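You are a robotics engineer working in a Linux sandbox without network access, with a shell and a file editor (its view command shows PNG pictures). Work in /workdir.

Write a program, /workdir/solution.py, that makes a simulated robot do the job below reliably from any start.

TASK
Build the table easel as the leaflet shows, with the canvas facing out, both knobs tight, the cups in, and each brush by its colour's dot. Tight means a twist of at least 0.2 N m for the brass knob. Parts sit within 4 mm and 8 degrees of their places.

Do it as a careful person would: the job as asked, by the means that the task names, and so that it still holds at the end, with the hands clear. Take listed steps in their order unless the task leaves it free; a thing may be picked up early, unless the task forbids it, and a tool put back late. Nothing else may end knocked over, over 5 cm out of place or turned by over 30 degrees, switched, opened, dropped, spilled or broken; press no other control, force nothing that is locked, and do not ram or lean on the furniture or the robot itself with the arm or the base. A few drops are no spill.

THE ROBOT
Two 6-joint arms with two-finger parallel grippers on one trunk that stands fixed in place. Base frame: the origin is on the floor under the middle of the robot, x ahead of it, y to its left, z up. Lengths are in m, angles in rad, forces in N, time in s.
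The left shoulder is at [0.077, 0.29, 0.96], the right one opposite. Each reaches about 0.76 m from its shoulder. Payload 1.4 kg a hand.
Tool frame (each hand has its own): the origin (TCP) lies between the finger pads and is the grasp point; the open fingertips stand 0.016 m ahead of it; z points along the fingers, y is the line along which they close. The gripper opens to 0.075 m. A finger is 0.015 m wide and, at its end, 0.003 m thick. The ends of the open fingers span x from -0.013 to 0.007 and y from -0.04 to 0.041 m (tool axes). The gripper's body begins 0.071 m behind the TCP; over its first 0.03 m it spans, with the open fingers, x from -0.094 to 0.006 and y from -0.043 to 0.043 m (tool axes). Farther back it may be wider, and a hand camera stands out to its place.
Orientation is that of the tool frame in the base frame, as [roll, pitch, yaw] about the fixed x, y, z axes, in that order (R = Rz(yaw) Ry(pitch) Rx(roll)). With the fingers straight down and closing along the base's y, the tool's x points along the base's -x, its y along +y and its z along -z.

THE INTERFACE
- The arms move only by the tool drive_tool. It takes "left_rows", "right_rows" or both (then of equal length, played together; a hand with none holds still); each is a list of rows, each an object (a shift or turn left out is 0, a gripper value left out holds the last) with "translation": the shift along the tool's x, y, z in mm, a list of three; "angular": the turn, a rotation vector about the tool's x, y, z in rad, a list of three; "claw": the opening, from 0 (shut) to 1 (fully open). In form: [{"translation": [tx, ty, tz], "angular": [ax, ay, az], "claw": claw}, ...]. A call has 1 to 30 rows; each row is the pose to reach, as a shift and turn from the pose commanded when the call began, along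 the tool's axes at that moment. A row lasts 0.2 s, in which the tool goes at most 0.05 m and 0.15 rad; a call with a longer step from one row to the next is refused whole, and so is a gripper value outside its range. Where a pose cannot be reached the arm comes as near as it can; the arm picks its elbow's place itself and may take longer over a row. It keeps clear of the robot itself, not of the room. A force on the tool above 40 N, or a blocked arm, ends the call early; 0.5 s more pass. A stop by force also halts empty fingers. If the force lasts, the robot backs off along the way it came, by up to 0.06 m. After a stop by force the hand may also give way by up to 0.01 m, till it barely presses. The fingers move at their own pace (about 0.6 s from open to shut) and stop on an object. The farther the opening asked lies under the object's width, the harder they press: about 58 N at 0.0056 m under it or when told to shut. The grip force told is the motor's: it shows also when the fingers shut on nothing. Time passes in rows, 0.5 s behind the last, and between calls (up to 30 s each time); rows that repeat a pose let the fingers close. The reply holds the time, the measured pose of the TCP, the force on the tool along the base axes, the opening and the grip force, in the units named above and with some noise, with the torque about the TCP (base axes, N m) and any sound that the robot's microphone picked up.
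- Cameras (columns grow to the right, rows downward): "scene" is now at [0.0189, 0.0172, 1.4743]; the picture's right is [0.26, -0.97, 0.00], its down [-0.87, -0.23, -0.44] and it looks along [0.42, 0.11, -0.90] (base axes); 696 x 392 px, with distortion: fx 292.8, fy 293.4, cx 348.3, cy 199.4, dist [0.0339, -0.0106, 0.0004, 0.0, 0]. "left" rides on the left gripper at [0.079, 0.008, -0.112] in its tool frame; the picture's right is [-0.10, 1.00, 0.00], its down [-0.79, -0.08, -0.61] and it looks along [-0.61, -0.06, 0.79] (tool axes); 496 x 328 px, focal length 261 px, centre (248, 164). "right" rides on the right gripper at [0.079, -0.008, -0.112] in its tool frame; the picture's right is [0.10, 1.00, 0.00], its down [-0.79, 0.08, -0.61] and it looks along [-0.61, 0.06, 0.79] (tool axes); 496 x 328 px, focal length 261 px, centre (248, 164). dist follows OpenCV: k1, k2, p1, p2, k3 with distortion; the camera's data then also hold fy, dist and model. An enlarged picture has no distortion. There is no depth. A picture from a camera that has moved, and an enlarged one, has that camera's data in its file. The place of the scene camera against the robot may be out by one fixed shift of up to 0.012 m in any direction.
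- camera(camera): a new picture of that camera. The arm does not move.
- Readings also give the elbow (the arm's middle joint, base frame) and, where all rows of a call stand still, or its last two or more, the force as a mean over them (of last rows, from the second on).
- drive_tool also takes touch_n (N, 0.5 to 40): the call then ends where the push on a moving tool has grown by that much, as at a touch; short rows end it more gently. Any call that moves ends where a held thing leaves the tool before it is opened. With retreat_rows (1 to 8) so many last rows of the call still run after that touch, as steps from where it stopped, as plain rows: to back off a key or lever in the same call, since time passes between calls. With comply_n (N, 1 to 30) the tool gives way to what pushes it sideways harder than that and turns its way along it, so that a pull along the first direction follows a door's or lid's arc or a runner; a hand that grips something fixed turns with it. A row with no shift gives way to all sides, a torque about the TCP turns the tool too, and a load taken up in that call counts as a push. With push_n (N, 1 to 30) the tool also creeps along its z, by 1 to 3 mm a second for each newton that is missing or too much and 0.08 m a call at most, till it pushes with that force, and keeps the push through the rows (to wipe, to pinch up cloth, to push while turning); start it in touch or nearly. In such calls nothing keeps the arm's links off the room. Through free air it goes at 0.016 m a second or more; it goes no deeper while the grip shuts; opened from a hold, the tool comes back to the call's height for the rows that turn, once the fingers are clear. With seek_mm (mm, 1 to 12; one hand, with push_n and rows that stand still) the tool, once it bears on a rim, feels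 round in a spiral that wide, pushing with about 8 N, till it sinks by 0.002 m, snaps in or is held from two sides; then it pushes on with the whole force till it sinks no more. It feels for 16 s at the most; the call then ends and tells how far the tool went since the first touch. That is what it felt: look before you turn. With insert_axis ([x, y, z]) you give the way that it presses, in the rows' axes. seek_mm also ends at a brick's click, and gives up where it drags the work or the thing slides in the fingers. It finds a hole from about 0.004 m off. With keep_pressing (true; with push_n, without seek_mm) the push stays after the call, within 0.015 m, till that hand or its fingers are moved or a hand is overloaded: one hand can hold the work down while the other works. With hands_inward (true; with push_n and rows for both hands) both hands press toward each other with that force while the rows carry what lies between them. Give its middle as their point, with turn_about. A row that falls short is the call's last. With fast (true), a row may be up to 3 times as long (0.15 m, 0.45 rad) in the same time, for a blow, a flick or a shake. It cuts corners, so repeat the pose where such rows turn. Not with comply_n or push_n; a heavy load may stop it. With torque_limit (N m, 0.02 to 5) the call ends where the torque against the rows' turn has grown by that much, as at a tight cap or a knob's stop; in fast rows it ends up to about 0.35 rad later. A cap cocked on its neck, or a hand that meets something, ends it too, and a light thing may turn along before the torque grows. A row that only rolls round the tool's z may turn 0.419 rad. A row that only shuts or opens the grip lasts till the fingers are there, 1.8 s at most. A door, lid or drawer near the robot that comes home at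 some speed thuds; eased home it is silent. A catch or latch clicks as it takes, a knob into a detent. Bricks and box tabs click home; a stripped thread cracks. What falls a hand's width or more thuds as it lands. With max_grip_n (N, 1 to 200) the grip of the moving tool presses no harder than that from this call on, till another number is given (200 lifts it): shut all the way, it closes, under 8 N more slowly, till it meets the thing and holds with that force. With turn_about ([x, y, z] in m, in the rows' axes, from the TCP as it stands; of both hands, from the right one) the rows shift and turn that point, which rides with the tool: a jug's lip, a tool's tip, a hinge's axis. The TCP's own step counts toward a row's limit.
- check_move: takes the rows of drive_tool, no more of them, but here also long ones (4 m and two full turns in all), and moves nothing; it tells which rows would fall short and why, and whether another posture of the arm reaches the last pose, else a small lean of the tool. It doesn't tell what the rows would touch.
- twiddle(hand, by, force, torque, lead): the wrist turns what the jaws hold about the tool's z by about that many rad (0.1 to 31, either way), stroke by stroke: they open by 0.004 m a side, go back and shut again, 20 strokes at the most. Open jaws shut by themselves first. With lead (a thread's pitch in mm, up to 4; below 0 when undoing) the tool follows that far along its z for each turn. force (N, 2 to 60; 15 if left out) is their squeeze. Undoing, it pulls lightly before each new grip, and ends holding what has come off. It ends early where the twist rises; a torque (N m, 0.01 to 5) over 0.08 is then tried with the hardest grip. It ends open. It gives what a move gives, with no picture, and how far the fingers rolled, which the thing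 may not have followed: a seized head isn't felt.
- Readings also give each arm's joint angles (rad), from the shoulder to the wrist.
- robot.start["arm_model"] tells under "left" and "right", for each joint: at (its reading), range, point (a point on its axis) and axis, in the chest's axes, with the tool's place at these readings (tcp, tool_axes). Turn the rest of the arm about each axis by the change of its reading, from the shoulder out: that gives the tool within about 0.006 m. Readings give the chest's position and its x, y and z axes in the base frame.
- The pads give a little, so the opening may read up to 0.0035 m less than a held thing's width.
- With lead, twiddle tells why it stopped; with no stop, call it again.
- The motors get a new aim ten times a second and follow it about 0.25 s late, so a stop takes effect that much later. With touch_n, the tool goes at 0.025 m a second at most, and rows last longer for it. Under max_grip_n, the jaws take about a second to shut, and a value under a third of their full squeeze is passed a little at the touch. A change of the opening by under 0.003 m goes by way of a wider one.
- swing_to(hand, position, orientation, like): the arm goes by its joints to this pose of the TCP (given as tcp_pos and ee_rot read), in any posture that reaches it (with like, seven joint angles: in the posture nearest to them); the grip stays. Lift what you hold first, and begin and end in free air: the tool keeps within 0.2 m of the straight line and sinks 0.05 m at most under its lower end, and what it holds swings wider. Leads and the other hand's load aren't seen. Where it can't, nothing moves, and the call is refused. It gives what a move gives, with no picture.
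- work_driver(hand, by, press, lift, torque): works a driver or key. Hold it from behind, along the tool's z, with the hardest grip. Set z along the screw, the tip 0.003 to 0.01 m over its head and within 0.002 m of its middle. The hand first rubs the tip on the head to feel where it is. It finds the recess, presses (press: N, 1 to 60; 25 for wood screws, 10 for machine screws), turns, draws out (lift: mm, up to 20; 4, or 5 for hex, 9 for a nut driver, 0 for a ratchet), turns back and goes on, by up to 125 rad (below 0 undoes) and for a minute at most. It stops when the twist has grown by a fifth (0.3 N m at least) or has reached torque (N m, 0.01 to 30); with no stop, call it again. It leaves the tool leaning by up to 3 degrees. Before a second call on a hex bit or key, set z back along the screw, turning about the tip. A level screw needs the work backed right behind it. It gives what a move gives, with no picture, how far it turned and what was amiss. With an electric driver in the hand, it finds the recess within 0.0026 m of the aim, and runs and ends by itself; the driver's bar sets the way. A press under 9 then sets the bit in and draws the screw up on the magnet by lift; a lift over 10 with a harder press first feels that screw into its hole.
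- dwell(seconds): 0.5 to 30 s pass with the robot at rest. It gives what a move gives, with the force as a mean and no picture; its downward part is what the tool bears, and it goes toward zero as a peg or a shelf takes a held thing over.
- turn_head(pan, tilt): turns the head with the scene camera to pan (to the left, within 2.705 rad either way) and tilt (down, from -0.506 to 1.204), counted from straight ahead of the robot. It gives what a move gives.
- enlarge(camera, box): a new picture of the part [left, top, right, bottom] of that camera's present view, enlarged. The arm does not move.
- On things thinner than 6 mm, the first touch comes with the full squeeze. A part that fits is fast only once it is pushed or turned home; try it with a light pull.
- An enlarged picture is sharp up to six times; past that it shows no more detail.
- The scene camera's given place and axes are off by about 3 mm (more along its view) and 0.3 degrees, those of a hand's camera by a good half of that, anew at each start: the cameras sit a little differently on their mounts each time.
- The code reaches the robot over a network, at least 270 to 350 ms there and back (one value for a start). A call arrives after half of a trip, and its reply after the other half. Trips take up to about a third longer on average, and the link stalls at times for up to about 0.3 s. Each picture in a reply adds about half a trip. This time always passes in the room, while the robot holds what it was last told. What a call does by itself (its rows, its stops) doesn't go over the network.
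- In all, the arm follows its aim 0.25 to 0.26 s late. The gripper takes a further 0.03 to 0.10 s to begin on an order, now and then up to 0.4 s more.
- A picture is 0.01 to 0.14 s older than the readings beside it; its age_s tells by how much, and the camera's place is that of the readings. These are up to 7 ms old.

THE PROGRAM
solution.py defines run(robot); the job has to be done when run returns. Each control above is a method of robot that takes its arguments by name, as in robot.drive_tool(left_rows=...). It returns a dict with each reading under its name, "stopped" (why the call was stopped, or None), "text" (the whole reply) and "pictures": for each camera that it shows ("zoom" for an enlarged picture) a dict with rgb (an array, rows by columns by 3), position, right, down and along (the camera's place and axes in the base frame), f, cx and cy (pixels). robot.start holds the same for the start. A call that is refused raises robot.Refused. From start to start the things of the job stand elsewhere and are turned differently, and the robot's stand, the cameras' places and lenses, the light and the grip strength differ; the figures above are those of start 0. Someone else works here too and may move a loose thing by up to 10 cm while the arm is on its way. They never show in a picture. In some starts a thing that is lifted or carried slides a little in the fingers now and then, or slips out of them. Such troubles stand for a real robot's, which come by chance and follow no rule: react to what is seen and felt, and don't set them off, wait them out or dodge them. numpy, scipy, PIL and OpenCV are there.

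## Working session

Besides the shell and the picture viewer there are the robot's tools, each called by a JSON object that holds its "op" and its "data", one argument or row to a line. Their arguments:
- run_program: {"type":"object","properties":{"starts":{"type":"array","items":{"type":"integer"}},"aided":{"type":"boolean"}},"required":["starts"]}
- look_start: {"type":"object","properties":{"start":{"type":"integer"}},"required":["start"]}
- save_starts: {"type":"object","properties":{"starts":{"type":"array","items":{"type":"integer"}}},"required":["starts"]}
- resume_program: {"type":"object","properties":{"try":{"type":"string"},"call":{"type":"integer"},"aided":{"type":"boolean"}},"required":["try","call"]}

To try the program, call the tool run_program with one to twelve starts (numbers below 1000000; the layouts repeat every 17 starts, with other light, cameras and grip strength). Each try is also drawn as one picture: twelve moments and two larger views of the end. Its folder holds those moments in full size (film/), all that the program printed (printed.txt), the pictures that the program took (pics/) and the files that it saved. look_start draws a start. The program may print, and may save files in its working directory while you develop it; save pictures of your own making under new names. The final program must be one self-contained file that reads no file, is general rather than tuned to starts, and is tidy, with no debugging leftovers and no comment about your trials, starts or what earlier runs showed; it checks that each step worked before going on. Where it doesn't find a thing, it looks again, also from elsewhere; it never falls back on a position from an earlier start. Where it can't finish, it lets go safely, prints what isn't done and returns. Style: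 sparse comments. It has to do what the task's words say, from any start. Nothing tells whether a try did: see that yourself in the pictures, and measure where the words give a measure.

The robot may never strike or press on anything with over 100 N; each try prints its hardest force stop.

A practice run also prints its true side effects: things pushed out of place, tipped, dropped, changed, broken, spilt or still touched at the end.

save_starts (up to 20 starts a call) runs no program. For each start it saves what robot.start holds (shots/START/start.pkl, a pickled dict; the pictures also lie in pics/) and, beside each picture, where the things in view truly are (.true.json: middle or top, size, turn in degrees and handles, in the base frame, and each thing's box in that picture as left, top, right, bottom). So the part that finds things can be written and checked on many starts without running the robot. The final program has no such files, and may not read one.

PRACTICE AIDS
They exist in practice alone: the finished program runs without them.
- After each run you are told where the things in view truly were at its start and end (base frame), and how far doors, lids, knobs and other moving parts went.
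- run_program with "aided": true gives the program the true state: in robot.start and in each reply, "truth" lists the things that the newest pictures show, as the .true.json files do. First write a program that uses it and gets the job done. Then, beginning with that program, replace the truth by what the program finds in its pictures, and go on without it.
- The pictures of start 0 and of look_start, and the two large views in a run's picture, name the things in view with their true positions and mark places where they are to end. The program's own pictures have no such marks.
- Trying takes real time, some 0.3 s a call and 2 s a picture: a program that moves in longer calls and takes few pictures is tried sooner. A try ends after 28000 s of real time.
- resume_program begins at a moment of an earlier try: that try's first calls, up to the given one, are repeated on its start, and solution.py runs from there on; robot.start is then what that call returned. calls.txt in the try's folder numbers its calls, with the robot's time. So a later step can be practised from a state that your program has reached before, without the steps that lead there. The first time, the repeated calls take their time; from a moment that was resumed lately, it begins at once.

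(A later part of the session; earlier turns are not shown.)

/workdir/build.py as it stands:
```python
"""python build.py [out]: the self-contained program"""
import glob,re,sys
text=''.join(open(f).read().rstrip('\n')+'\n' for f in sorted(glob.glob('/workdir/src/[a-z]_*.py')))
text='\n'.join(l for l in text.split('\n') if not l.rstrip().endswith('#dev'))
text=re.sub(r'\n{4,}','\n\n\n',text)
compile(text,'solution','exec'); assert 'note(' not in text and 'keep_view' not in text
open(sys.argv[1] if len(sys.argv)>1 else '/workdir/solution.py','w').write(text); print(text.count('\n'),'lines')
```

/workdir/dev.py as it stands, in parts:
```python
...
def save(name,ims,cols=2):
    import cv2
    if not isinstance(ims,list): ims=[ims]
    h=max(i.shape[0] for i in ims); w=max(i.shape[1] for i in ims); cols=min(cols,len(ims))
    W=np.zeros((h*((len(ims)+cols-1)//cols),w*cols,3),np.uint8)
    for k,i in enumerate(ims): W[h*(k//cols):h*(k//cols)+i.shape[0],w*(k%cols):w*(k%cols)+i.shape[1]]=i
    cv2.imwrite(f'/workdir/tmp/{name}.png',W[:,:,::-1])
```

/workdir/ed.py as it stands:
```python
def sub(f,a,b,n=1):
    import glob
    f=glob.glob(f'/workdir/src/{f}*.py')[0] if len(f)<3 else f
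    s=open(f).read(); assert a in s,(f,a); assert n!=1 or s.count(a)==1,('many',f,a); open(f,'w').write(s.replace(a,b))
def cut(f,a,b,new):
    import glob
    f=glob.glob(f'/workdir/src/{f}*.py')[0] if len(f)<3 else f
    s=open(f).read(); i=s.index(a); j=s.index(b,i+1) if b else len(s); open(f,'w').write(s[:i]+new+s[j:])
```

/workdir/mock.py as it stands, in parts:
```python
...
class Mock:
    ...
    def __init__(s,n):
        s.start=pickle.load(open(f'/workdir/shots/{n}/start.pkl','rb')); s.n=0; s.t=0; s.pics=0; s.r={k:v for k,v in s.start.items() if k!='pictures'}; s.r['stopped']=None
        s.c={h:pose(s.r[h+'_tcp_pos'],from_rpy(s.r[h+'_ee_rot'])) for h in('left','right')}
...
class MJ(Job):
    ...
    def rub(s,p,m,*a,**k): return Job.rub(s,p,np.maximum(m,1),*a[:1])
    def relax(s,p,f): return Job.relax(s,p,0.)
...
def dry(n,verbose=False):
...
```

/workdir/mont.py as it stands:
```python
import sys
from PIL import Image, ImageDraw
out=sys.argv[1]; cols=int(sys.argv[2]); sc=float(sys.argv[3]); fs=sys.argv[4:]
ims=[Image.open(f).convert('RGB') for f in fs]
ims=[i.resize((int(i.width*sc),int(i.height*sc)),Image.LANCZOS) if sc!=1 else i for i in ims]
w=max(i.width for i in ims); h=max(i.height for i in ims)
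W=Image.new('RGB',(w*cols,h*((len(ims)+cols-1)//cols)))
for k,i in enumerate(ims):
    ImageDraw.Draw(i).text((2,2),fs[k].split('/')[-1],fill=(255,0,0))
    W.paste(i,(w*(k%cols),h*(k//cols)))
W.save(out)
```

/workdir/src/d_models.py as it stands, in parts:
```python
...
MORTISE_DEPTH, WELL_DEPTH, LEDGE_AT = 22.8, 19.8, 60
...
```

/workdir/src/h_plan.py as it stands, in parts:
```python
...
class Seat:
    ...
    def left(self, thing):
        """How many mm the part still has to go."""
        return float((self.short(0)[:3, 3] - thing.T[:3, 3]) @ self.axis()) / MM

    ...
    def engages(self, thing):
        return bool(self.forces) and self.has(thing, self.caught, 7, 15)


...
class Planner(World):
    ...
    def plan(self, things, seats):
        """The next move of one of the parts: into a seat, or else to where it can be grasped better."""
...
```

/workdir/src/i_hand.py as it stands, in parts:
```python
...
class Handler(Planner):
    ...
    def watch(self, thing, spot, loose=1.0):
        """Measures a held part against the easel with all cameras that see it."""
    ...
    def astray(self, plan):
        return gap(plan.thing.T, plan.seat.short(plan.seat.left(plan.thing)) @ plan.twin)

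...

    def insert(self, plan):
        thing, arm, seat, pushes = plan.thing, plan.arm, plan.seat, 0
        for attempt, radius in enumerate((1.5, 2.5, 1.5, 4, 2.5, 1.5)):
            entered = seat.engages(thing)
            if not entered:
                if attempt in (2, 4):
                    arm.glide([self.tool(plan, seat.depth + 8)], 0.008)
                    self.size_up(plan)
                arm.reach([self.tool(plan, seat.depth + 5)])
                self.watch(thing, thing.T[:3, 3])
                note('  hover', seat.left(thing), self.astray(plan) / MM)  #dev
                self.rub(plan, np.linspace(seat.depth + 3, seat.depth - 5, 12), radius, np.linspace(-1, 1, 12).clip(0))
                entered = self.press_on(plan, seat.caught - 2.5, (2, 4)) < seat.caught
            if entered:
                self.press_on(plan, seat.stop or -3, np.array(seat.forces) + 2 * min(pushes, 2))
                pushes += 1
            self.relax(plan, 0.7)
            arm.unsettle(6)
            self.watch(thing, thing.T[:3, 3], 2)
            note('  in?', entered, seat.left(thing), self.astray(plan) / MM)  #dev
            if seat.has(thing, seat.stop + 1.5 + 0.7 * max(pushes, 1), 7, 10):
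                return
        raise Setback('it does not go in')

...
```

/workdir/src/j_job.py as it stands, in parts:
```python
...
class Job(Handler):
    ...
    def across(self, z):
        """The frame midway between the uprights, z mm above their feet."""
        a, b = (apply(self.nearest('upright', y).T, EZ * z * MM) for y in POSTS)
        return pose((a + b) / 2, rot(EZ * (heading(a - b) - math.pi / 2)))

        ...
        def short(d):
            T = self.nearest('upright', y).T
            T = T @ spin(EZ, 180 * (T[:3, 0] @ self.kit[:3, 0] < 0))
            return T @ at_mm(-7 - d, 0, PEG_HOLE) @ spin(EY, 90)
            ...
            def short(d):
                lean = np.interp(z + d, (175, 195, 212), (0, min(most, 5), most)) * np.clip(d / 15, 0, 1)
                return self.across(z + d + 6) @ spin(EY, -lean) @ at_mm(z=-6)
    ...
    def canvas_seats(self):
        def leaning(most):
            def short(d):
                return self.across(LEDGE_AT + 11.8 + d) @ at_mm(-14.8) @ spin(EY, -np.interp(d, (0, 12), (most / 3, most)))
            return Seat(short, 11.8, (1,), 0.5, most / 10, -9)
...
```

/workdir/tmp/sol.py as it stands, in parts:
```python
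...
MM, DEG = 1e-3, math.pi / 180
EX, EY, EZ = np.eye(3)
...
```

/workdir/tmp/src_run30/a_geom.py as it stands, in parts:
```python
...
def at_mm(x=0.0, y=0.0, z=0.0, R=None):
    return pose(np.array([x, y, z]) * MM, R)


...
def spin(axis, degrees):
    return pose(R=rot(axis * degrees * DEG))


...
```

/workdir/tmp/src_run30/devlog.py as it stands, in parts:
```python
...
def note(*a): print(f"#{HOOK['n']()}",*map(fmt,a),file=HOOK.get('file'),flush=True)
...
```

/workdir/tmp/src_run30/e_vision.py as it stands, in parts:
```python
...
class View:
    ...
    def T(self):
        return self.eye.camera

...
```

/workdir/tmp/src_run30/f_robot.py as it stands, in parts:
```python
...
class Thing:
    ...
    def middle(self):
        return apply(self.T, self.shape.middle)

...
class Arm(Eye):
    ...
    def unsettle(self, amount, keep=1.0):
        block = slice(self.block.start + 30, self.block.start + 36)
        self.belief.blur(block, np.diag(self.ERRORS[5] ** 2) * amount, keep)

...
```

```bash
cd /workdir; cat > tmp/e35.py <<'E'
import sys; sys.path.insert(0,'/workdir')
from ed import *
sub('i',"""            self.relax(plan, 0.7)
            arm.unsettle(6)
            self.watch(thing, thing.T[:3, 3], 2)
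""","""            self.take_stock(plan)
            if thing.kind == 'canvas':
                self.centre(plan)
""")
sub('i',"""    def insert(self, plan):
""","""    def take_stock(self, plan):
        self.relax(plan, 0.7)
        plan.arm.unsettle(6)
        self.watch(plan.thing, plan.thing.T[:3, 3], 2)

    def centre(self, plan):
        \"\"\"Nothing guides the canvas along the ledge: it is raised a little and set down until it stands in the middle.\"\"\"
        along, bias = np.append(plan.seat.short(0)[:3, 1], np.zeros(3)), 0.0
        for within in (0.8, 0.8, 1.0, 1.2, 1.5, 1.8):
            off = self.astray(plan) @ along
            note('  centre', off / MM)  #dev
            if abs(off) < within * MM or not plan.seat.engages(plan.thing):
                break
            bias -= 0.4 * off
            marks = np.linspace(11, -4, 16).clip(-2, 4)
            self.rub(plan, marks, np.linspace(1, -1, 16).clip(0), (-marks).clip(0, 1), bias=bias * along)
            self.take_stock(plan)

    def insert(self, plan):
""")
sub('j',"@ at_mm(-14.8) @ spin(EY, -np.interp(d, (0, 12), (most / 3, most)))","@ at_mm(-14.8, 0.4) @ spin(EY, -lean)")
sub('j',"""                return self.across(LEDGE_AT + 11.8 + d)""","""                lean = np.interp(d, (0, 12), (most / 3, most))
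                return self.across(LEDGE_AT + 11.8 + d)""")
E
python tmp/e35.py; cat > tmp/ctest.py <<'E'
import mock
from mock import *
ins=Job.centre
def centre(s,p):
    p.thing.place=p.thing.place@at_mm(y=2.5); ins(s,p); print('centred to',s.astray(p)/MM,p.seat.left(p.thing))
Job.centre=centre
dry(9)
E
timeout 400 ./py tmp/ctest.py | cut -c1-300; grep -n "STEP 7\|STEP 9" runs/029_start{8,14,15}/log.txt
```

```text
centred to [-0.2551 -0.2581  0.     -0.001   1.6932 -0.0003] 1.249277607736743
The left knob holds against 0.28 N m.
The right knob holds against 0.28 N m.
9 [0.47 0.15] upr:l1.3 upr:l1.4 bra:l2.1 peg:l4.4 peg:r4.3 led:l2.2 can:r2.5 cla:l1.9 rai:l1.2 kno:l1.6 turn:l-84..49/45 kno:r1.6 turn:l-91..42/45 cup:l1.1 cup:l1.2 red:r2.2 yel:l1.9 gre:r1.7 blu:r1.7 calls 627 pics 215 t 1103 cpu 46 over [ 30   5  48 192  49  77 312  92  70  14   3 181 180 264  72 
#533   route 168
runs/029_start8/log.txt:481:#326 STEP 7 canvas real 1194 cpu 105
runs/029_start8/log.txt:576:#395 STEP 9 top rail real 1445 cpu 118
runs/029_start14/log.txt:383:#267 STEP 7 canvas real 986 cpu 69
runs/029_start14/log.txt:475:#336 STEP 9 top rail real 1238 cpu 79
runs/029_start15/log.txt:531:#361 STEP 7 canvas real 1384 cpu 96
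runs/029_start15/log.txt:648:#443 STEP 9 top rail real 1673 cpu 108
```

```bash
cd /workdir; python build.py && cp solution.py tmp/solution_32.py && diff tmp/solution_31.py solution.py; python -c "import solution; print('ok')"
```

```text
2514 lines
2086a2087,2103
>     def take_stock(self, plan):
>         self.relax(plan, 0.7)
>         plan.arm.unsettle(6)
>         self.watch(plan.thing, plan.thing.T[:3, 3], 2)
> 
>     def centre(self, plan):
>         """Nothing guides the canvas along the ledge: it is raised a little and set down until it stands in the middle."""
>         along, bias = np.append(plan.seat.short(0)[:3, 1], np.zeros(3)), 0.0
>         for within in (0.8, 0.8, 1.0, 1.2, 1.5, 1.8):
>             off = self.astray(plan) @ along
>             if abs(off) < within * MM or not plan.seat.engages(plan.thing):
>                 break
>             bias -= 0.4 * off
>             marks = np.linspace(11, -4, 16).clip(-2, 4)
>             self.rub(plan, marks, np.linspace(1, -1, 16).clip(0), (-marks).clip(0, 1), bias=bias * along)
>             self.take_stock(plan)
> 
2102,2104c2119,2121
<             self.relax(plan, 0.7)
<             arm.unsettle(6)
<             self.watch(thing, thing.T[:3, 3], 2)
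---
>             self.take_stock(plan)
>             if thing.kind == 'canvas':
>                 self.centre(plan)
2346c2363,2364
<                 return self.across(LEDGE_AT + 11.8 + d) @ at_mm(-14.8) @ spin(EY, -np.interp(d, (0, 12), (most / 3, most)))
---
>                 lean = np.interp(d, (0, 12), (most / 3, most))
>                 return self.across(LEDGE_AT + 11.8 + d) @ at_mm(-14.8, 0.4) @ spin(EY, -lean)
ok
```

{"op": "run_program", "data": {
  "starts": [307,309,310,311]
}}

```text
start 307: the program ran to its end; ended at 1895 s after 897 calls; force stops 0; side effects: none; picture: runs/032_start307/film.png
truly, at the start (base frame, m): easel upright middle [0.49, -0.19, 0.863], turned -90.0 degrees; ledge peg middle [0.294, -0.22, 0.756], turned -90.0 degrees; easel upright middle [0.42, -0.19, 0.863], turned -90.0 degrees; ledge peg middle [0.294, -0.28, 0.756], turned -90.0 degrees; bottom brace middle [0.39, 0.19, 0.765], turned 0.0 degrees; canvas ledge middle [0.39, 0.254, 0.771], turned 0.0 degrees; canvas clamp middle [0.39, 0.337, 0.761], turned -180.0 degrees; top rail middle [0.39, 0.39, 0.764], turned 0.0 degrees; painted canvas middle [0.5, -0.325, 0.799], turned -90.0 degrees; dipping cup middle [0.355, -0.194, 0.769], turned 82.0 degrees; dipping cup middle [0.35, -0.277, 0.769], turned -90.0 degrees; red stencil brush middle [0.425, -0.345, 0.802], turned -90.0 degrees; yellow stencil brush middle [0.425, -0.255, 0.802], turned -90.0 degrees; green stencil brush middle [0.425, -0.39, 0.802], turned -90.0 degrees; blue stencil brush middle [0.425, -0.3, 0.802], turned -90.0 degrees; brass knob middle [0.385, -0.322, 0.756], turned 100.0 degrees
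truly, at the end (base frame, m): easel upright middle [0.419, -0.07, 0.868], turned -91.0 degrees; ledge peg middle [0.417, 0.069, 0.807], turned -87.0 degrees; easel upright middle [0.42, 0.069, 0.868], turned -90.0 degrees; ledge peg middle [0.415, -0.07, 0.807], turned -86.0 degrees; bottom brace middle [0.42, -0.001, 0.783], turned -90.0 degrees; canvas ledge middle [0.413, -0.001, 0.825], turned -90.0 degrees; canvas clamp middle [0.413, 0.0, 0.929], turned -90.0 degrees; top rail middle [0.419, -0.001, 0.964], turned -91.0 degrees; painted canvas middle [0.405, -0.001, 0.876], turned -90.0 degrees; dipping cup middle [0.327, 0.03, 0.777], turned 157.0 degrees; dipping cup middle [0.328, -0.029, 0.777], turned -45.0 degrees; red stencil brush middle [0.328, 0.118, 0.81], turned -30.0 degrees; yellow stencil brush middle [0.328, 0.08, 0.81], turned 30.0 degrees; green stencil brush middle [0.327, -0.08, 0.81], turned -44.0 degrees; blue stencil brush middle [0.327, -0.118, 0.81], turned -30.0 degrees; brass knob middle [0.419, -0.07, 0.976], turned 79.0 degrees
The left knob holds against 0.88 N m.
The right knob holds against 0.27 N m.
All steps are done.

start 309: the program ran to its end; ended at 1815 s after 889 calls; force stops 0; side effects: none; picture: runs/032_start309/film.png
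truly, at the start (base frame, m): easel upright middle [0.54, -0.14, 0.863], turned -90.0 degrees; ledge peg middle [0.344, -0.17, 0.756], turned -90.0 degrees; easel upright middle [0.47, -0.14, 0.863], turned -90.0 degrees; ledge peg middle [0.344, -0.23, 0.756], turned -90.0 degrees; bottom brace middle [0.44, 0.24, 0.765], turned 0.0 degrees; canvas ledge middle [0.44, 0.304, 0.771], turned 0.0 degrees; canvas clamp middle [0.44, 0.387, 0.761], turned -180.0 degrees; top rail middle [0.44, 0.44, 0.764], turned 0.0 degrees; painted canvas middle [0.55, -0.275, 0.799], turned -90.0 degrees; dipping cup middle [0.4, -0.165, 0.769], turned -90.0 degrees; dipping cup middle [0.4, -0.227, 0.769], turned -90.0 degrees; red stencil brush middle [0.475, -0.295, 0.802], turned -90.0 degrees; yellow stencil brush middle [0.475, -0.205, 0.802], turned -90.0 degrees; green stencil brush middle [0.475, -0.34, 0.802], turned -90.0 degrees; blue stencil brush middle [0.475, -0.25, 0.802], turned -90.0 degrees; brass knob middle [0.438, -0.28, 0.756], turned 16.0 degrees
truly, at the end (base frame, m): easel upright middle [0.47, -0.02, 0.868], turned -91.0 degrees; ledge peg middle [0.467, 0.119, 0.807], turned -93.0 degrees; easel upright middle [0.47, 0.119, 0.868], turned -90.0 degrees; ledge peg middle [0.465, -0.021, 0.807], turned -87.0 degrees; bottom brace middle [0.47, 0.049, 0.783], turned -90.0 degrees; canvas ledge middle [0.463, 0.05, 0.825], turned -90.0 degrees; canvas clamp middle [0.463, 0.049, 0.929], turned -90.0 degrees; top rail middle [0.469, 0.049, 0.964], turned -90.0 degrees; painted canvas middle [0.455, 0.049, 0.876], turned -90.0 degrees; dipping cup middle [0.377, 0.019, 0.777], turned -75.0 degrees; dipping cup middle [0.377, 0.079, 0.777], turned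 -74.0 degrees; red stencil brush middle [0.378, 0.167, 0.81], turned -29.0 degrees; yellow stencil brush middle [0.378, 0.13, 0.81], turned 30.0 degrees; green stencil brush middle [0.376, -0.031, 0.81], turned -60.0 degrees; blue stencil brush middle [0.376, -0.068, 0.81], turned -45.0 degrees; brass knob middle [0.469, -0.02, 0.976], turned -22.0 degrees
The left knob holds against 0.89 N m.
The right knob holds against 0.30 N m.
All steps are done.

start 310: the program ran to its end; ended at 1800 s after 851 calls; force stops 0; side effects: none; picture: runs/032_start310/film.png
truly, at the start (base frame, m): easel upright middle [0.54, -0.19, 0.863], turned -90.0 degrees; ledge peg middle [0.344, -0.22, 0.756], turned -90.0 degrees; easel upright middle [0.47, -0.19, 0.863], turned -90.0 degrees; ledge peg middle [0.344, -0.28, 0.756], turned -90.0 degrees; bottom brace middle [0.44, 0.19, 0.765], turned 0.0 degrees; canvas ledge middle [0.44, 0.254, 0.771], turned 0.0 degrees; canvas clamp middle [0.493, 0.464, 0.746], turned 1.0 degrees; top rail middle [0.44, 0.39, 0.764], turned 0.0 degrees; painted canvas middle [0.55, -0.325, 0.799], turned -90.0 degrees; dipping cup middle [0.393, -0.166, 0.769], turned -92.0 degrees; dipping cup middle [0.4, -0.277, 0.769], turned -90.0 degrees; red stencil brush middle [0.475, -0.345, 0.802], turned -90.0 degrees; yellow stencil brush middle [0.475, -0.255, 0.802], turned -90.0 degrees; green stencil brush middle [0.475, -0.39, 0.802], turned -90.0 degrees; blue stencil brush middle [0.475, -0.3, 0.802], turned -90.0 degrees; brass knob middle [0.311, -0.357, 0.756], turned -12.0 degrees
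truly, at the end (base frame, m): easel upright middle [0.469, -0.071, 0.868], turned -91.0 degrees; ledge peg middle [0.467, 0.069, 0.807], turned -87.0 degrees; easel upright middle [0.47, 0.069, 0.868], turned -90.0 degrees; ledge peg middle [0.465, -0.071, 0.807], turned -86.0 degrees; bottom brace middle [0.47, -0.001, 0.783], turned -90.0 degrees; canvas ledge middle [0.463, -0.001, 0.825], turned -90.0 degrees; canvas clamp middle [0.463, -0.001, 0.929], turned -90.0 degrees; top rail middle [0.469, -0.001, 0.964], turned -91.0 degrees; painted canvas middle [0.455, -0.001, 0.876], turned -90.0 degrees; dipping cup middle [0.377, -0.031, 0.777], turned -122.0 degrees; dipping cup middle [0.378, 0.029, 0.777], turned -74.0 degrees; red stencil brush middle [0.377, 0.117, 0.81], turned -45.0 degrees; yellow stencil brush middle [0.378, 0.08, 0.81], turned 30.0 degrees; green stencil brush middle [0.377, -0.081, 0.81], turned -46.0 degrees; blue stencil brush middle [0.377, -0.118, 0.81], turned -46.0 degrees; brass knob middle [0.469, -0.071, 0.976], turned 41.0 degrees
The left knob holds against 0.52 N m.
The right knob holds against 0.54 N m.
All steps are done.

start 311: the program ran to its end; ended at 1965 s after 937 calls; force stops 0; side effects: none; picture: runs/032_start311/film.png
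truly, at the start (base frame, m): easel upright middle [0.54, -0.19, 0.863], turned -90.0 degrees; ledge peg middle [0.344, -0.22, 0.756], turned -90.0 degrees; easel upright middle [0.47, -0.19, 0.863], turned -90.0 degrees; ledge peg middle [0.344, -0.28, 0.756], turned -90.0 degrees; bottom brace middle [0.44, 0.19, 0.765], turned 0.0 degrees; canvas ledge middle [0.44, 0.254, 0.771], turned 0.0 degrees; canvas clamp middle [0.48, 0.334, 0.761], turned 1.0 degrees; top rail middle [0.44, 0.39, 0.764], turned 0.0 degrees; painted canvas middle [0.55, -0.325, 0.799], turned -90.0 degrees; dipping cup middle [0.256, -0.177, 0.755], turned 88.0 degrees; dipping cup middle [0.414, -0.224, 0.769], turned 79.0 degrees; red stencil brush middle [0.475, -0.345, 0.802], turned -90.0 degrees; yellow stencil brush middle [0.475, -0.255, 0.802], turned -90.0 degrees; green stencil brush middle [0.475, -0.39, 0.802], turned -90.0 degrees; blue stencil brush middle [0.475, -0.3, 0.802], turned -90.0 degrees; brass knob middle [0.391, -0.322, 0.756], turned -166.0 degrees
truly, at the end (base frame, m): easel upright middle [0.468, -0.071, 0.868], turned -90.0 degrees; ledge peg middle [0.467, 0.069, 0.807], turned -86.0 degrees; easel upright middle [0.469, 0.069, 0.868], turned -90.0 degrees; ledge peg middle [0.465, -0.071, 0.807], turned -84.0 degrees; bottom brace middle [0.47, -0.001, 0.783], turned -90.0 degrees; canvas ledge middle [0.463, -0.001, 0.825], turned -90.0 degrees; canvas clamp middle [0.461, -0.001, 0.928], turned -90.0 degrees; top rail middle [0.467, -0.001, 0.964], turned -90.0 degrees; painted canvas middle [0.453, 0.0, 0.876], turned -90.0 degrees; dipping cup middle [0.377, -0.031, 0.777], turned -94.0 degrees; dipping cup middle [0.377, 0.029, 0.777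], turned 94.0 degrees; red stencil brush middle [0.378, 0.118, 0.81], turned -30.0 degrees; yellow stencil brush middle [0.378, 0.08, 0.81], turned 30.0 degrees; green stencil brush middle [0.377, -0.08, 0.81], turned -45.0 degrees; blue stencil brush middle [0.377, -0.118, 0.81], turned -30.0 degrees; brass knob middle [0.468, 0.069, 0.976], turned -172.0 degrees
The left knob holds against 0.69 N m.
The right knob holds against 0.59 N m.
All steps are done.
```

```bash
cd /workdir; grep -h " stroke" runs/030_*/log.txt runs/029_*/log.txt | awk '$NF>1.0 && $10=="False" && $8!="0.14"{n++; s+=$8; q+=$8*$8; if($8>m)m=$8} END{print n" free strokes: reported twist mean",s/n,"sd",sqrt(q/n-(s/n)^2),"max",m}'; python mont.py tmp/m.png 2 1 $(for s in 307 309 310 311; do ls runs/032_start$s/pics/*.png | sort -t/ -k4 -n | tail -1; done)
```

```text
189 free strokes: reported twist mean 0.0195238 sd 0.0346759 max 0.10
```

View /workdir/tmp/m.png

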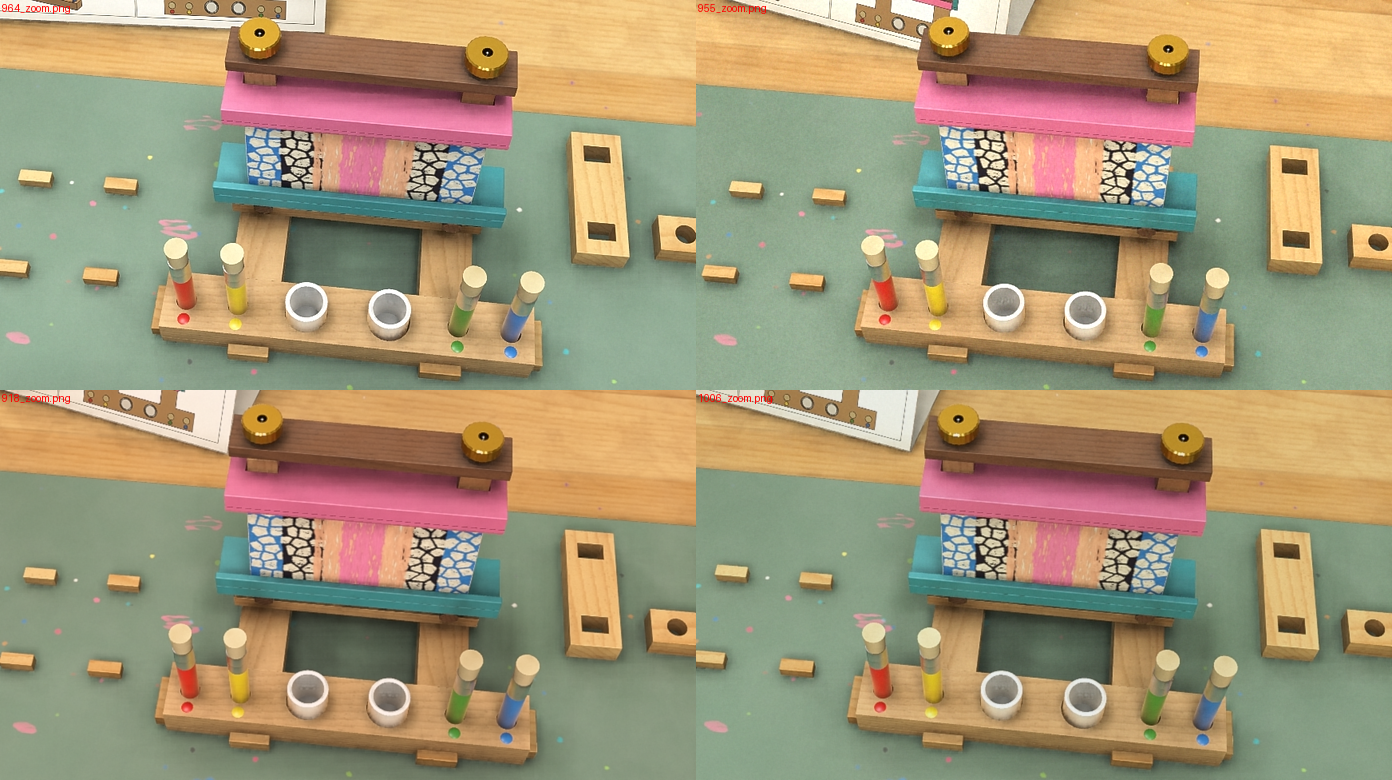

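{"op": "run_program", "data": {
  "starts": [312,313,314,315]
}}

```text
start 312: the program ran to its end; ended at 2985 s after 1483 calls; force stops 0; side effects: easel nut1 on the floor; picture: runs/033_start312/film.png
truly, at the start (base frame, m): easel upright middle [0.44, -0.04, 0.863], turned -90.0 degrees; ledge peg middle [0.244, -0.07, 0.756], turned -90.0 degrees; easel upright middle [0.37, -0.04, 0.863], turned -90.0 degrees; ledge peg middle [0.244, -0.13, 0.756], turned -90.0 degrees; bottom brace middle [0.34, 0.34, 0.765], turned 0.0 degrees; canvas ledge middle [0.34, 0.404, 0.771], turned 0.0 degrees; canvas clamp middle [0.34, 0.487, 0.761], turned -180.0 degrees; top rail middle [0.34, 0.54, 0.764], turned 0.0 degrees; painted canvas middle [0.45, -0.175, 0.799], turned -90.0 degrees; dipping cup middle [0.3, -0.065, 0.769], turned -90.0 degrees; dipping cup middle [0.3, -0.127, 0.769], turned -90.0 degrees; red stencil brush middle [0.375, -0.195, 0.802], turned -90.0 degrees; yellow stencil brush middle [0.375, -0.105, 0.802], turned -90.0 degrees; green stencil brush middle [0.375, -0.24, 0.802], turned -90.0 degrees; blue stencil brush middle [0.375, -0.15, 0.802], turned -90.0 degrees; brass knob middle [0.215, -0.219, 0.756], turned -99.0 degrees
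truly, at the end (base frame, m): easel upright middle [0.377, 0.077, 0.868], turned -89.0 degrees; easel upright middle [0.376, 0.217, 0.868], turned -90.0 degrees; bottom brace middle [0.378, 0.147, 0.783], turned -89.0 degrees; canvas ledge middle [0.37, 0.147, 0.825], turned -89.0 degrees; canvas clamp middle [0.369, 0.148, 0.929], turned -90.0 degrees; top rail middle [0.376, 0.147, 0.964], turned -90.0 degrees; painted canvas middle [0.361, 0.146, 0.876], turned -89.0 degrees; dipping cup middle [0.312, -0.07, 0.769], turned -89.0 degrees; dipping cup middle [0.313, -0.132, 0.769], turned -89.0 degrees; red stencil brush middle [0.389, -0.198, 0.802], turned -89.0 degrees; yellow stencil brush middle [0.387, -0.108, 0.802], turned -89.0 degrees; green stencil brush middle [0.39, -0.243, 0.802], turned -89.0 degrees; blue stencil brush middle [0.388, -0.153, 0.802], turned -89.0 degrees; brass knob middle [0.375, 0.217, 0.976], turned -58.0 degrees
brace: stopped in row 7 (left hand): the held thing left the tool; the commanded pose is now the measured one
brace: the grasp missed
brace: the grasp missed
brace: it does not lie as it did
brace: the grasp missed
brace: it does not lie as it did
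brace: it is stuck
left knob: it did not stay
left knob: it does not lie as it did
The left knob holds against 0.27 N m.
right knob: it was not found
right knob: it was not found
right knob: it was not found
right knob: it was not found
right knob: it was not found
right knob: it was not found
Not done: right knob, right knob tight, left cup, right cup, red brush, yellow brush, green brush, blue brush, last look

start 313: the program ran to its end; ended at 1851 s after 882 calls; force stops 0; side effects: none; picture: runs/033_start313/film.png
truly, at the start (base frame, m): easel upright middle [0.59, -0.09, 0.863], turned -90.0 degrees; ledge peg middle [0.394, -0.12, 0.756], turned -90.0 degrees; easel upright middle [0.52, -0.09, 0.863], turned -90.0 degrees; ledge peg middle [0.394, -0.18, 0.756], turned -90.0 degrees; bottom brace middle [0.49, 0.29, 0.765], turned 0.0 degrees; canvas ledge middle [0.49, 0.354, 0.771], turned 0.0 degrees; canvas clamp middle [0.461, 0.556, 0.746], turned 173.0 degrees; top rail middle [0.49, 0.49, 0.764], turned 0.0 degrees; painted canvas middle [0.6, -0.225, 0.799], turned -90.0 degrees; dipping cup middle [0.471, -0.103, 0.769], turned -63.0 degrees; dipping cup middle [0.45, -0.177, 0.769], turned -90.0 degrees; red stencil brush middle [0.525, -0.245, 0.802], turned -90.0 degrees; yellow stencil brush middle [0.525, -0.155, 0.802], turned -90.0 degrees; green stencil brush middle [0.525, -0.29, 0.802], turned -90.0 degrees; blue stencil brush middle [0.525, -0.2, 0.802], turned -90.0 degrees; brass knob middle [0.445, -0.24, 0.756], turned 90.0 degrees
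truly, at the end (base frame, m): easel upright middle [0.518, 0.029, 0.868], turned -90.0 degrees; ledge peg middle [0.515, 0.029, 0.807], turned -85.0 degrees; easel upright middle [0.519, 0.169, 0.868], turned -90.0 degrees; ledge peg middle [0.515, 0.169, 0.807], turned -85.0 degrees; bottom brace middle [0.52, 0.099, 0.783], turned -90.0 degrees; canvas ledge middle [0.512, 0.099, 0.825], turned -90.0 degrees; canvas clamp middle [0.511, 0.099, 0.928], turned -90.0 degrees; top rail middle [0.517, 0.1, 0.964], turned -91.0 degrees; painted canvas middle [0.503, 0.1, 0.876], turned -90.0 degrees; dipping cup middle [0.427, 0.13, 0.777], turned -18.0 degrees; dipping cup middle [0.427, 0.07, 0.777], turned -60.0 degrees; red stencil brush middle [0.428, 0.218, 0.81], turned -30.0 degrees; yellow stencil brush middle [0.428, 0.18, 0.81], turned 0.0 degrees; green stencil brush middle [0.427, 0.019, 0.81], turned -59.0 degrees; blue stencil brush middle [0.427, -0.018, 0.81], turned -44.0 degrees; brass knob middle [0.517, 0.169, 0.976], turned 58.0 degrees
canvas: it is not seen in the hand
The left knob holds against 0.62 N m.
The right knob holds against 0.68 N m.
All steps are done.

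start 314: the program ran to its end; ended at 1904 s after 907 calls; force stops 0; side effects: none; picture: runs/033_start314/film.png
truly, at the start (base frame, m): easel upright middle [0.49, -0.14, 0.863], turned -90.0 degrees; ledge peg middle [0.294, -0.17, 0.756], turned -90.0 degrees; easel upright middle [0.42, -0.14, 0.863], turned -90.0 degrees; ledge peg middle [0.294, -0.23, 0.756], turned -90.0 degrees; bottom brace middle [0.39, 0.24, 0.765], turned 0.0 degrees; canvas ledge middle [0.39, 0.304, 0.771], turned 0.0 degrees; canvas clamp middle [0.39, 0.387, 0.761], turned -180.0 degrees; top rail middle [0.39, 0.44, 0.764], turned 0.0 degrees; painted canvas middle [0.5, -0.275, 0.799], turned -90.0 degrees; dipping cup middle [0.249, -0.127, 0.769], turned 139.0 degrees; dipping cup middle [0.371, -0.225, 0.769], turned -30.0 degrees; red stencil brush middle [0.425, -0.295, 0.802], turned -90.0 degrees; yellow stencil brush middle [0.425, -0.205, 0.802], turned -90.0 degrees; green stencil brush middle [0.425, -0.34, 0.802], turned -90.0 degrees; blue stencil brush middle [0.425, -0.25, 0.802], turned -90.0 degrees; brass knob middle [0.266, -0.316, 0.756], turned 27.0 degrees
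truly, at the end (base frame, m): easel upright middle [0.418, -0.02, 0.868], turned -90.0 degrees; ledge peg middle [0.417, 0.119, 0.807], turned -94.0 degrees; easel upright middle [0.419, 0.119, 0.868], turned -90.0 degrees; ledge peg middle [0.415, -0.02, 0.807], turned -86.0 degrees; bottom brace middle [0.42, 0.049, 0.783], turned -90.0 degrees; canvas ledge middle [0.413, 0.049, 0.825], turned -90.0 degrees; canvas clamp middle [0.411, 0.05, 0.928], turned -90.0 degrees; top rail middle [0.417, 0.05, 0.964], turned -91.0 degrees; painted canvas middle [0.404, 0.048, 0.876], turned -90.0 degrees; dipping cup middle [0.327, 0.08, 0.777], turned -176.0 degrees; dipping cup middle [0.326, 0.02, 0.777], turned 33.0 degrees; red stencil brush middle [0.328, 0.168, 0.81], turned -29.0 degrees; yellow stencil brush middle [0.328, 0.13, 0.81], turned 1.0 degrees; green stencil brush middle [0.327, -0.03, 0.81], turned -59.0 degrees; blue stencil brush middle [0.327, -0.068, 0.81], turned -30.0 degrees; brass knob middle [0.417, -0.02, 0.976], turned 8.0 degrees
The left knob holds against 0.73 N m.
The right knob holds against 0.56 N m.
All steps are done.

start 315: the program ran to its end; ended at 1772 s after 822 calls; force stops 0; side effects: none; picture: runs/033_start315/film.png
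truly, at the start (base frame, m): easel upright middle [0.54, -0.04, 0.863], turned -90.0 degrees; ledge peg middle [0.344, -0.07, 0.756], turned -90.0 degrees; easel upright middle [0.47, -0.04, 0.863], turned -90.0 degrees; ledge peg middle [0.344, -0.13, 0.756], turned -90.0 degrees; bottom brace middle [0.44, 0.34, 0.765], turned 0.0 degrees; canvas ledge middle [0.44, 0.404, 0.771], turned 0.0 degrees; canvas clamp middle [0.44, 0.487, 0.761], turned -180.0 degrees; top rail middle [0.44, 0.54, 0.764], turned 0.0 degrees; painted canvas middle [0.55, -0.175, 0.799], turned -90.0 degrees; dipping cup middle [0.412, -0.04, 0.769], turned -23.0 degrees; dipping cup middle [0.425, -0.097, 0.769], turned 60.0 degrees; red stencil brush middle [0.475, -0.195, 0.802], turned -90.0 degrees; yellow stencil brush middle [0.475, -0.105, 0.802], turned -90.0 degrees; green stencil brush middle [0.475, -0.24, 0.802], turned -90.0 degrees; blue stencil brush middle [0.475, -0.15, 0.802], turned -90.0 degrees; brass knob middle [0.424, -0.193, 0.756], turned -136.0 degrees
truly, at the end (base frame, m): easel upright middle [0.469, 0.08, 0.868], turned -91.0 degrees; ledge peg middle [0.467, 0.22, 0.807], turned -93.0 degrees; easel upright middle [0.47, 0.22, 0.868], turned -90.0 degrees; ledge peg middle [0.466, 0.08, 0.807], turned -86.0 degrees; bottom brace middle [0.47, 0.15, 0.783], turned -90.0 degrees; canvas ledge middle [0.463, 0.15, 0.825], turned -90.0 degrees; canvas clamp middle [0.463, 0.15, 0.929], turned -90.0 degrees; top rail middle [0.469, 0.15, 0.964], turned -90.0 degrees; painted canvas middle [0.454, 0.15, 0.876], turned -90.0 degrees; dipping cup middle [0.377, 0.18, 0.777], turned 22.0 degrees; dipping cup middle [0.377, 0.12, 0.777], turned 90.0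 degrees; red stencil brush middle [0.378, 0.269, 0.81], turned -30.0 degrees; yellow stencil brush middle [0.378, 0.23, 0.81], turned -15.0 degrees; green stencil brush middle [0.377, 0.07, 0.81], turned -74.0 degrees; blue stencil brush middle [0.376, 0.032, 0.81], turned -44.0 degrees; brass knob middle [0.47, 0.219, 0.976], turned -152.0 degrees
The left knob holds against 0.58 N m.
right knob: it does not lie as it did
The right knob holds against 0.39 N m.
All steps are done.
```

```bash
cd /workdir; d=runs/033_start312; ls $d/film; ls $d/pics/*.png | wc -l; python - <<'E'
import glob,re
from PIL import Image, ImageDraw
fs=sorted(glob.glob('/workdir/runs/033_start312/pics/*.png'),key=lambda f:int(f.split('/')[-1].split('_')[0]))
print(len(fs),fs[0],fs[-1])
sel=fs[150:330:4]
W=Image.new('RGB',(8*200,6*125))
for k,f in enumerate(sel[:48]):
    i=Image.open(f).convert('RGB').resize((200,125)); ImageDraw.Draw(i).text((2,2),f.split('/')[-1],fill=(255,0,0)); W.paste(i,(200*(k%8),125*(k//8)))
W.save('/workdir/tmp/m.png')
E
```

```text
00_0s.png
01_45s.png
02_130s.png
03_214s.png
04_359s.png
05_624s.png
06_1003s.png
07_1241s.png
08_1531s.png
09_1892s.png
10_2588s.png
11_2985s.png
528
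528 /workdir/runs/033_start312/pics/000_scene.png /workdir/runs/033_start312/pics/1551_left.png
```

View /workdir/tmp/m.png

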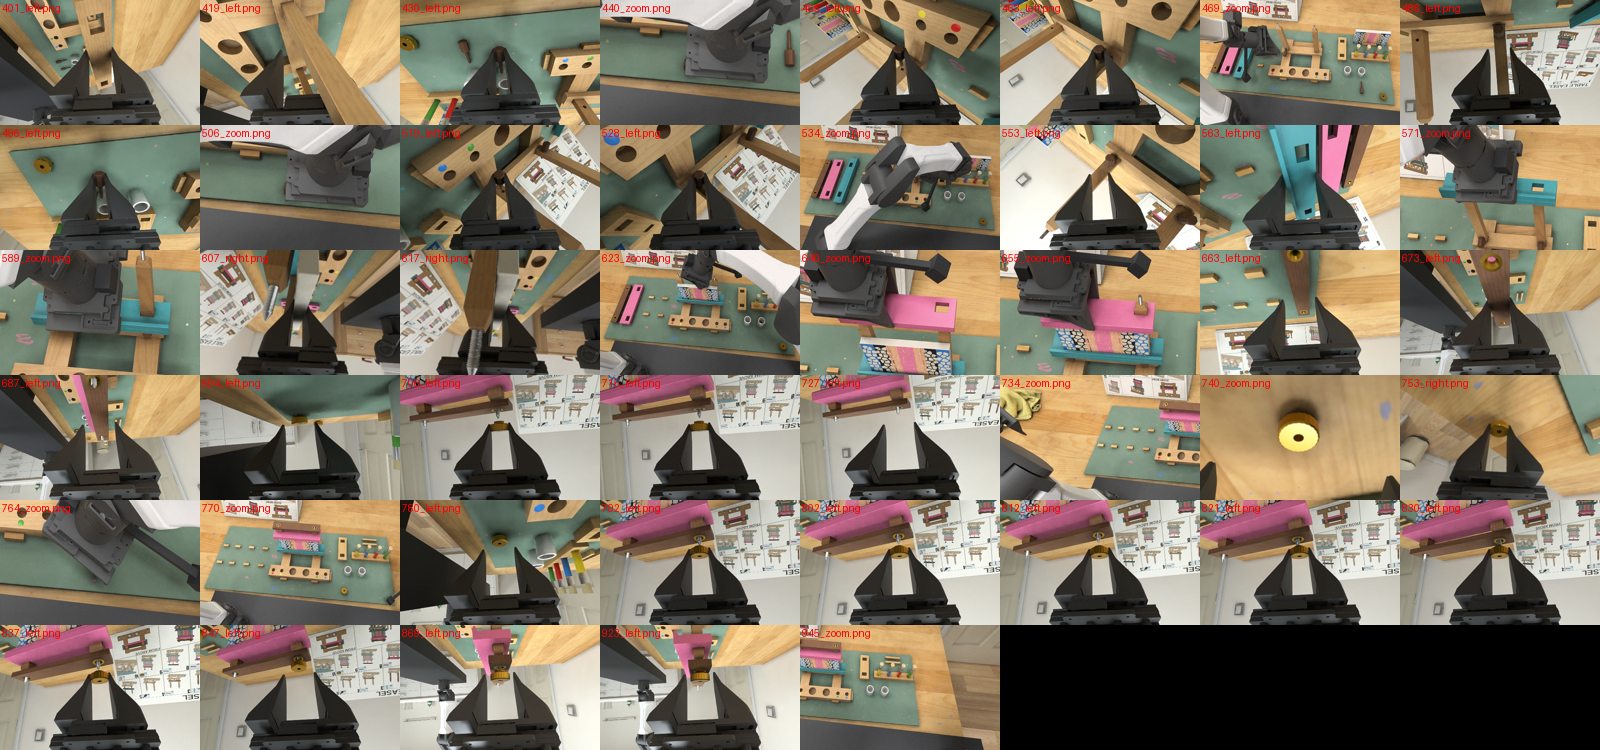

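```bash
cd /workdir; cat > tmp/sheet.py <<'E'
import glob,sys
from PIL import Image, ImageDraw
a,b,out=int(sys.argv[1]),int(sys.argv[2]),sys.argv[3]
n=lambda f:int(f.split('/')[-1].split('_')[0])
fs=[f for f in sorted(glob.glob('/workdir/runs/033_start312/pics/*.png'),key=n) if a<=n(f)<=b]
c=4; w,h=450,280
W=Image.new('RGB',(c*w,-(-len(fs)//c)*h))
for k,f in enumerate(fs):
    i=Image.open(f).convert('RGB').resize((w,h),Image.LANCZOS); ImageDraw.Draw(i).text((2,2),f.split('/')[-1],fill=(255,0,0)); W.paste(i,(w*(k%c),h*(k//c)))
W.save(out)
E
python tmp/sheet.py 694 729 tmp/m.png; python tmp/sheet.py 735 781 tmp/m2.png
```

```text
(no output)
```

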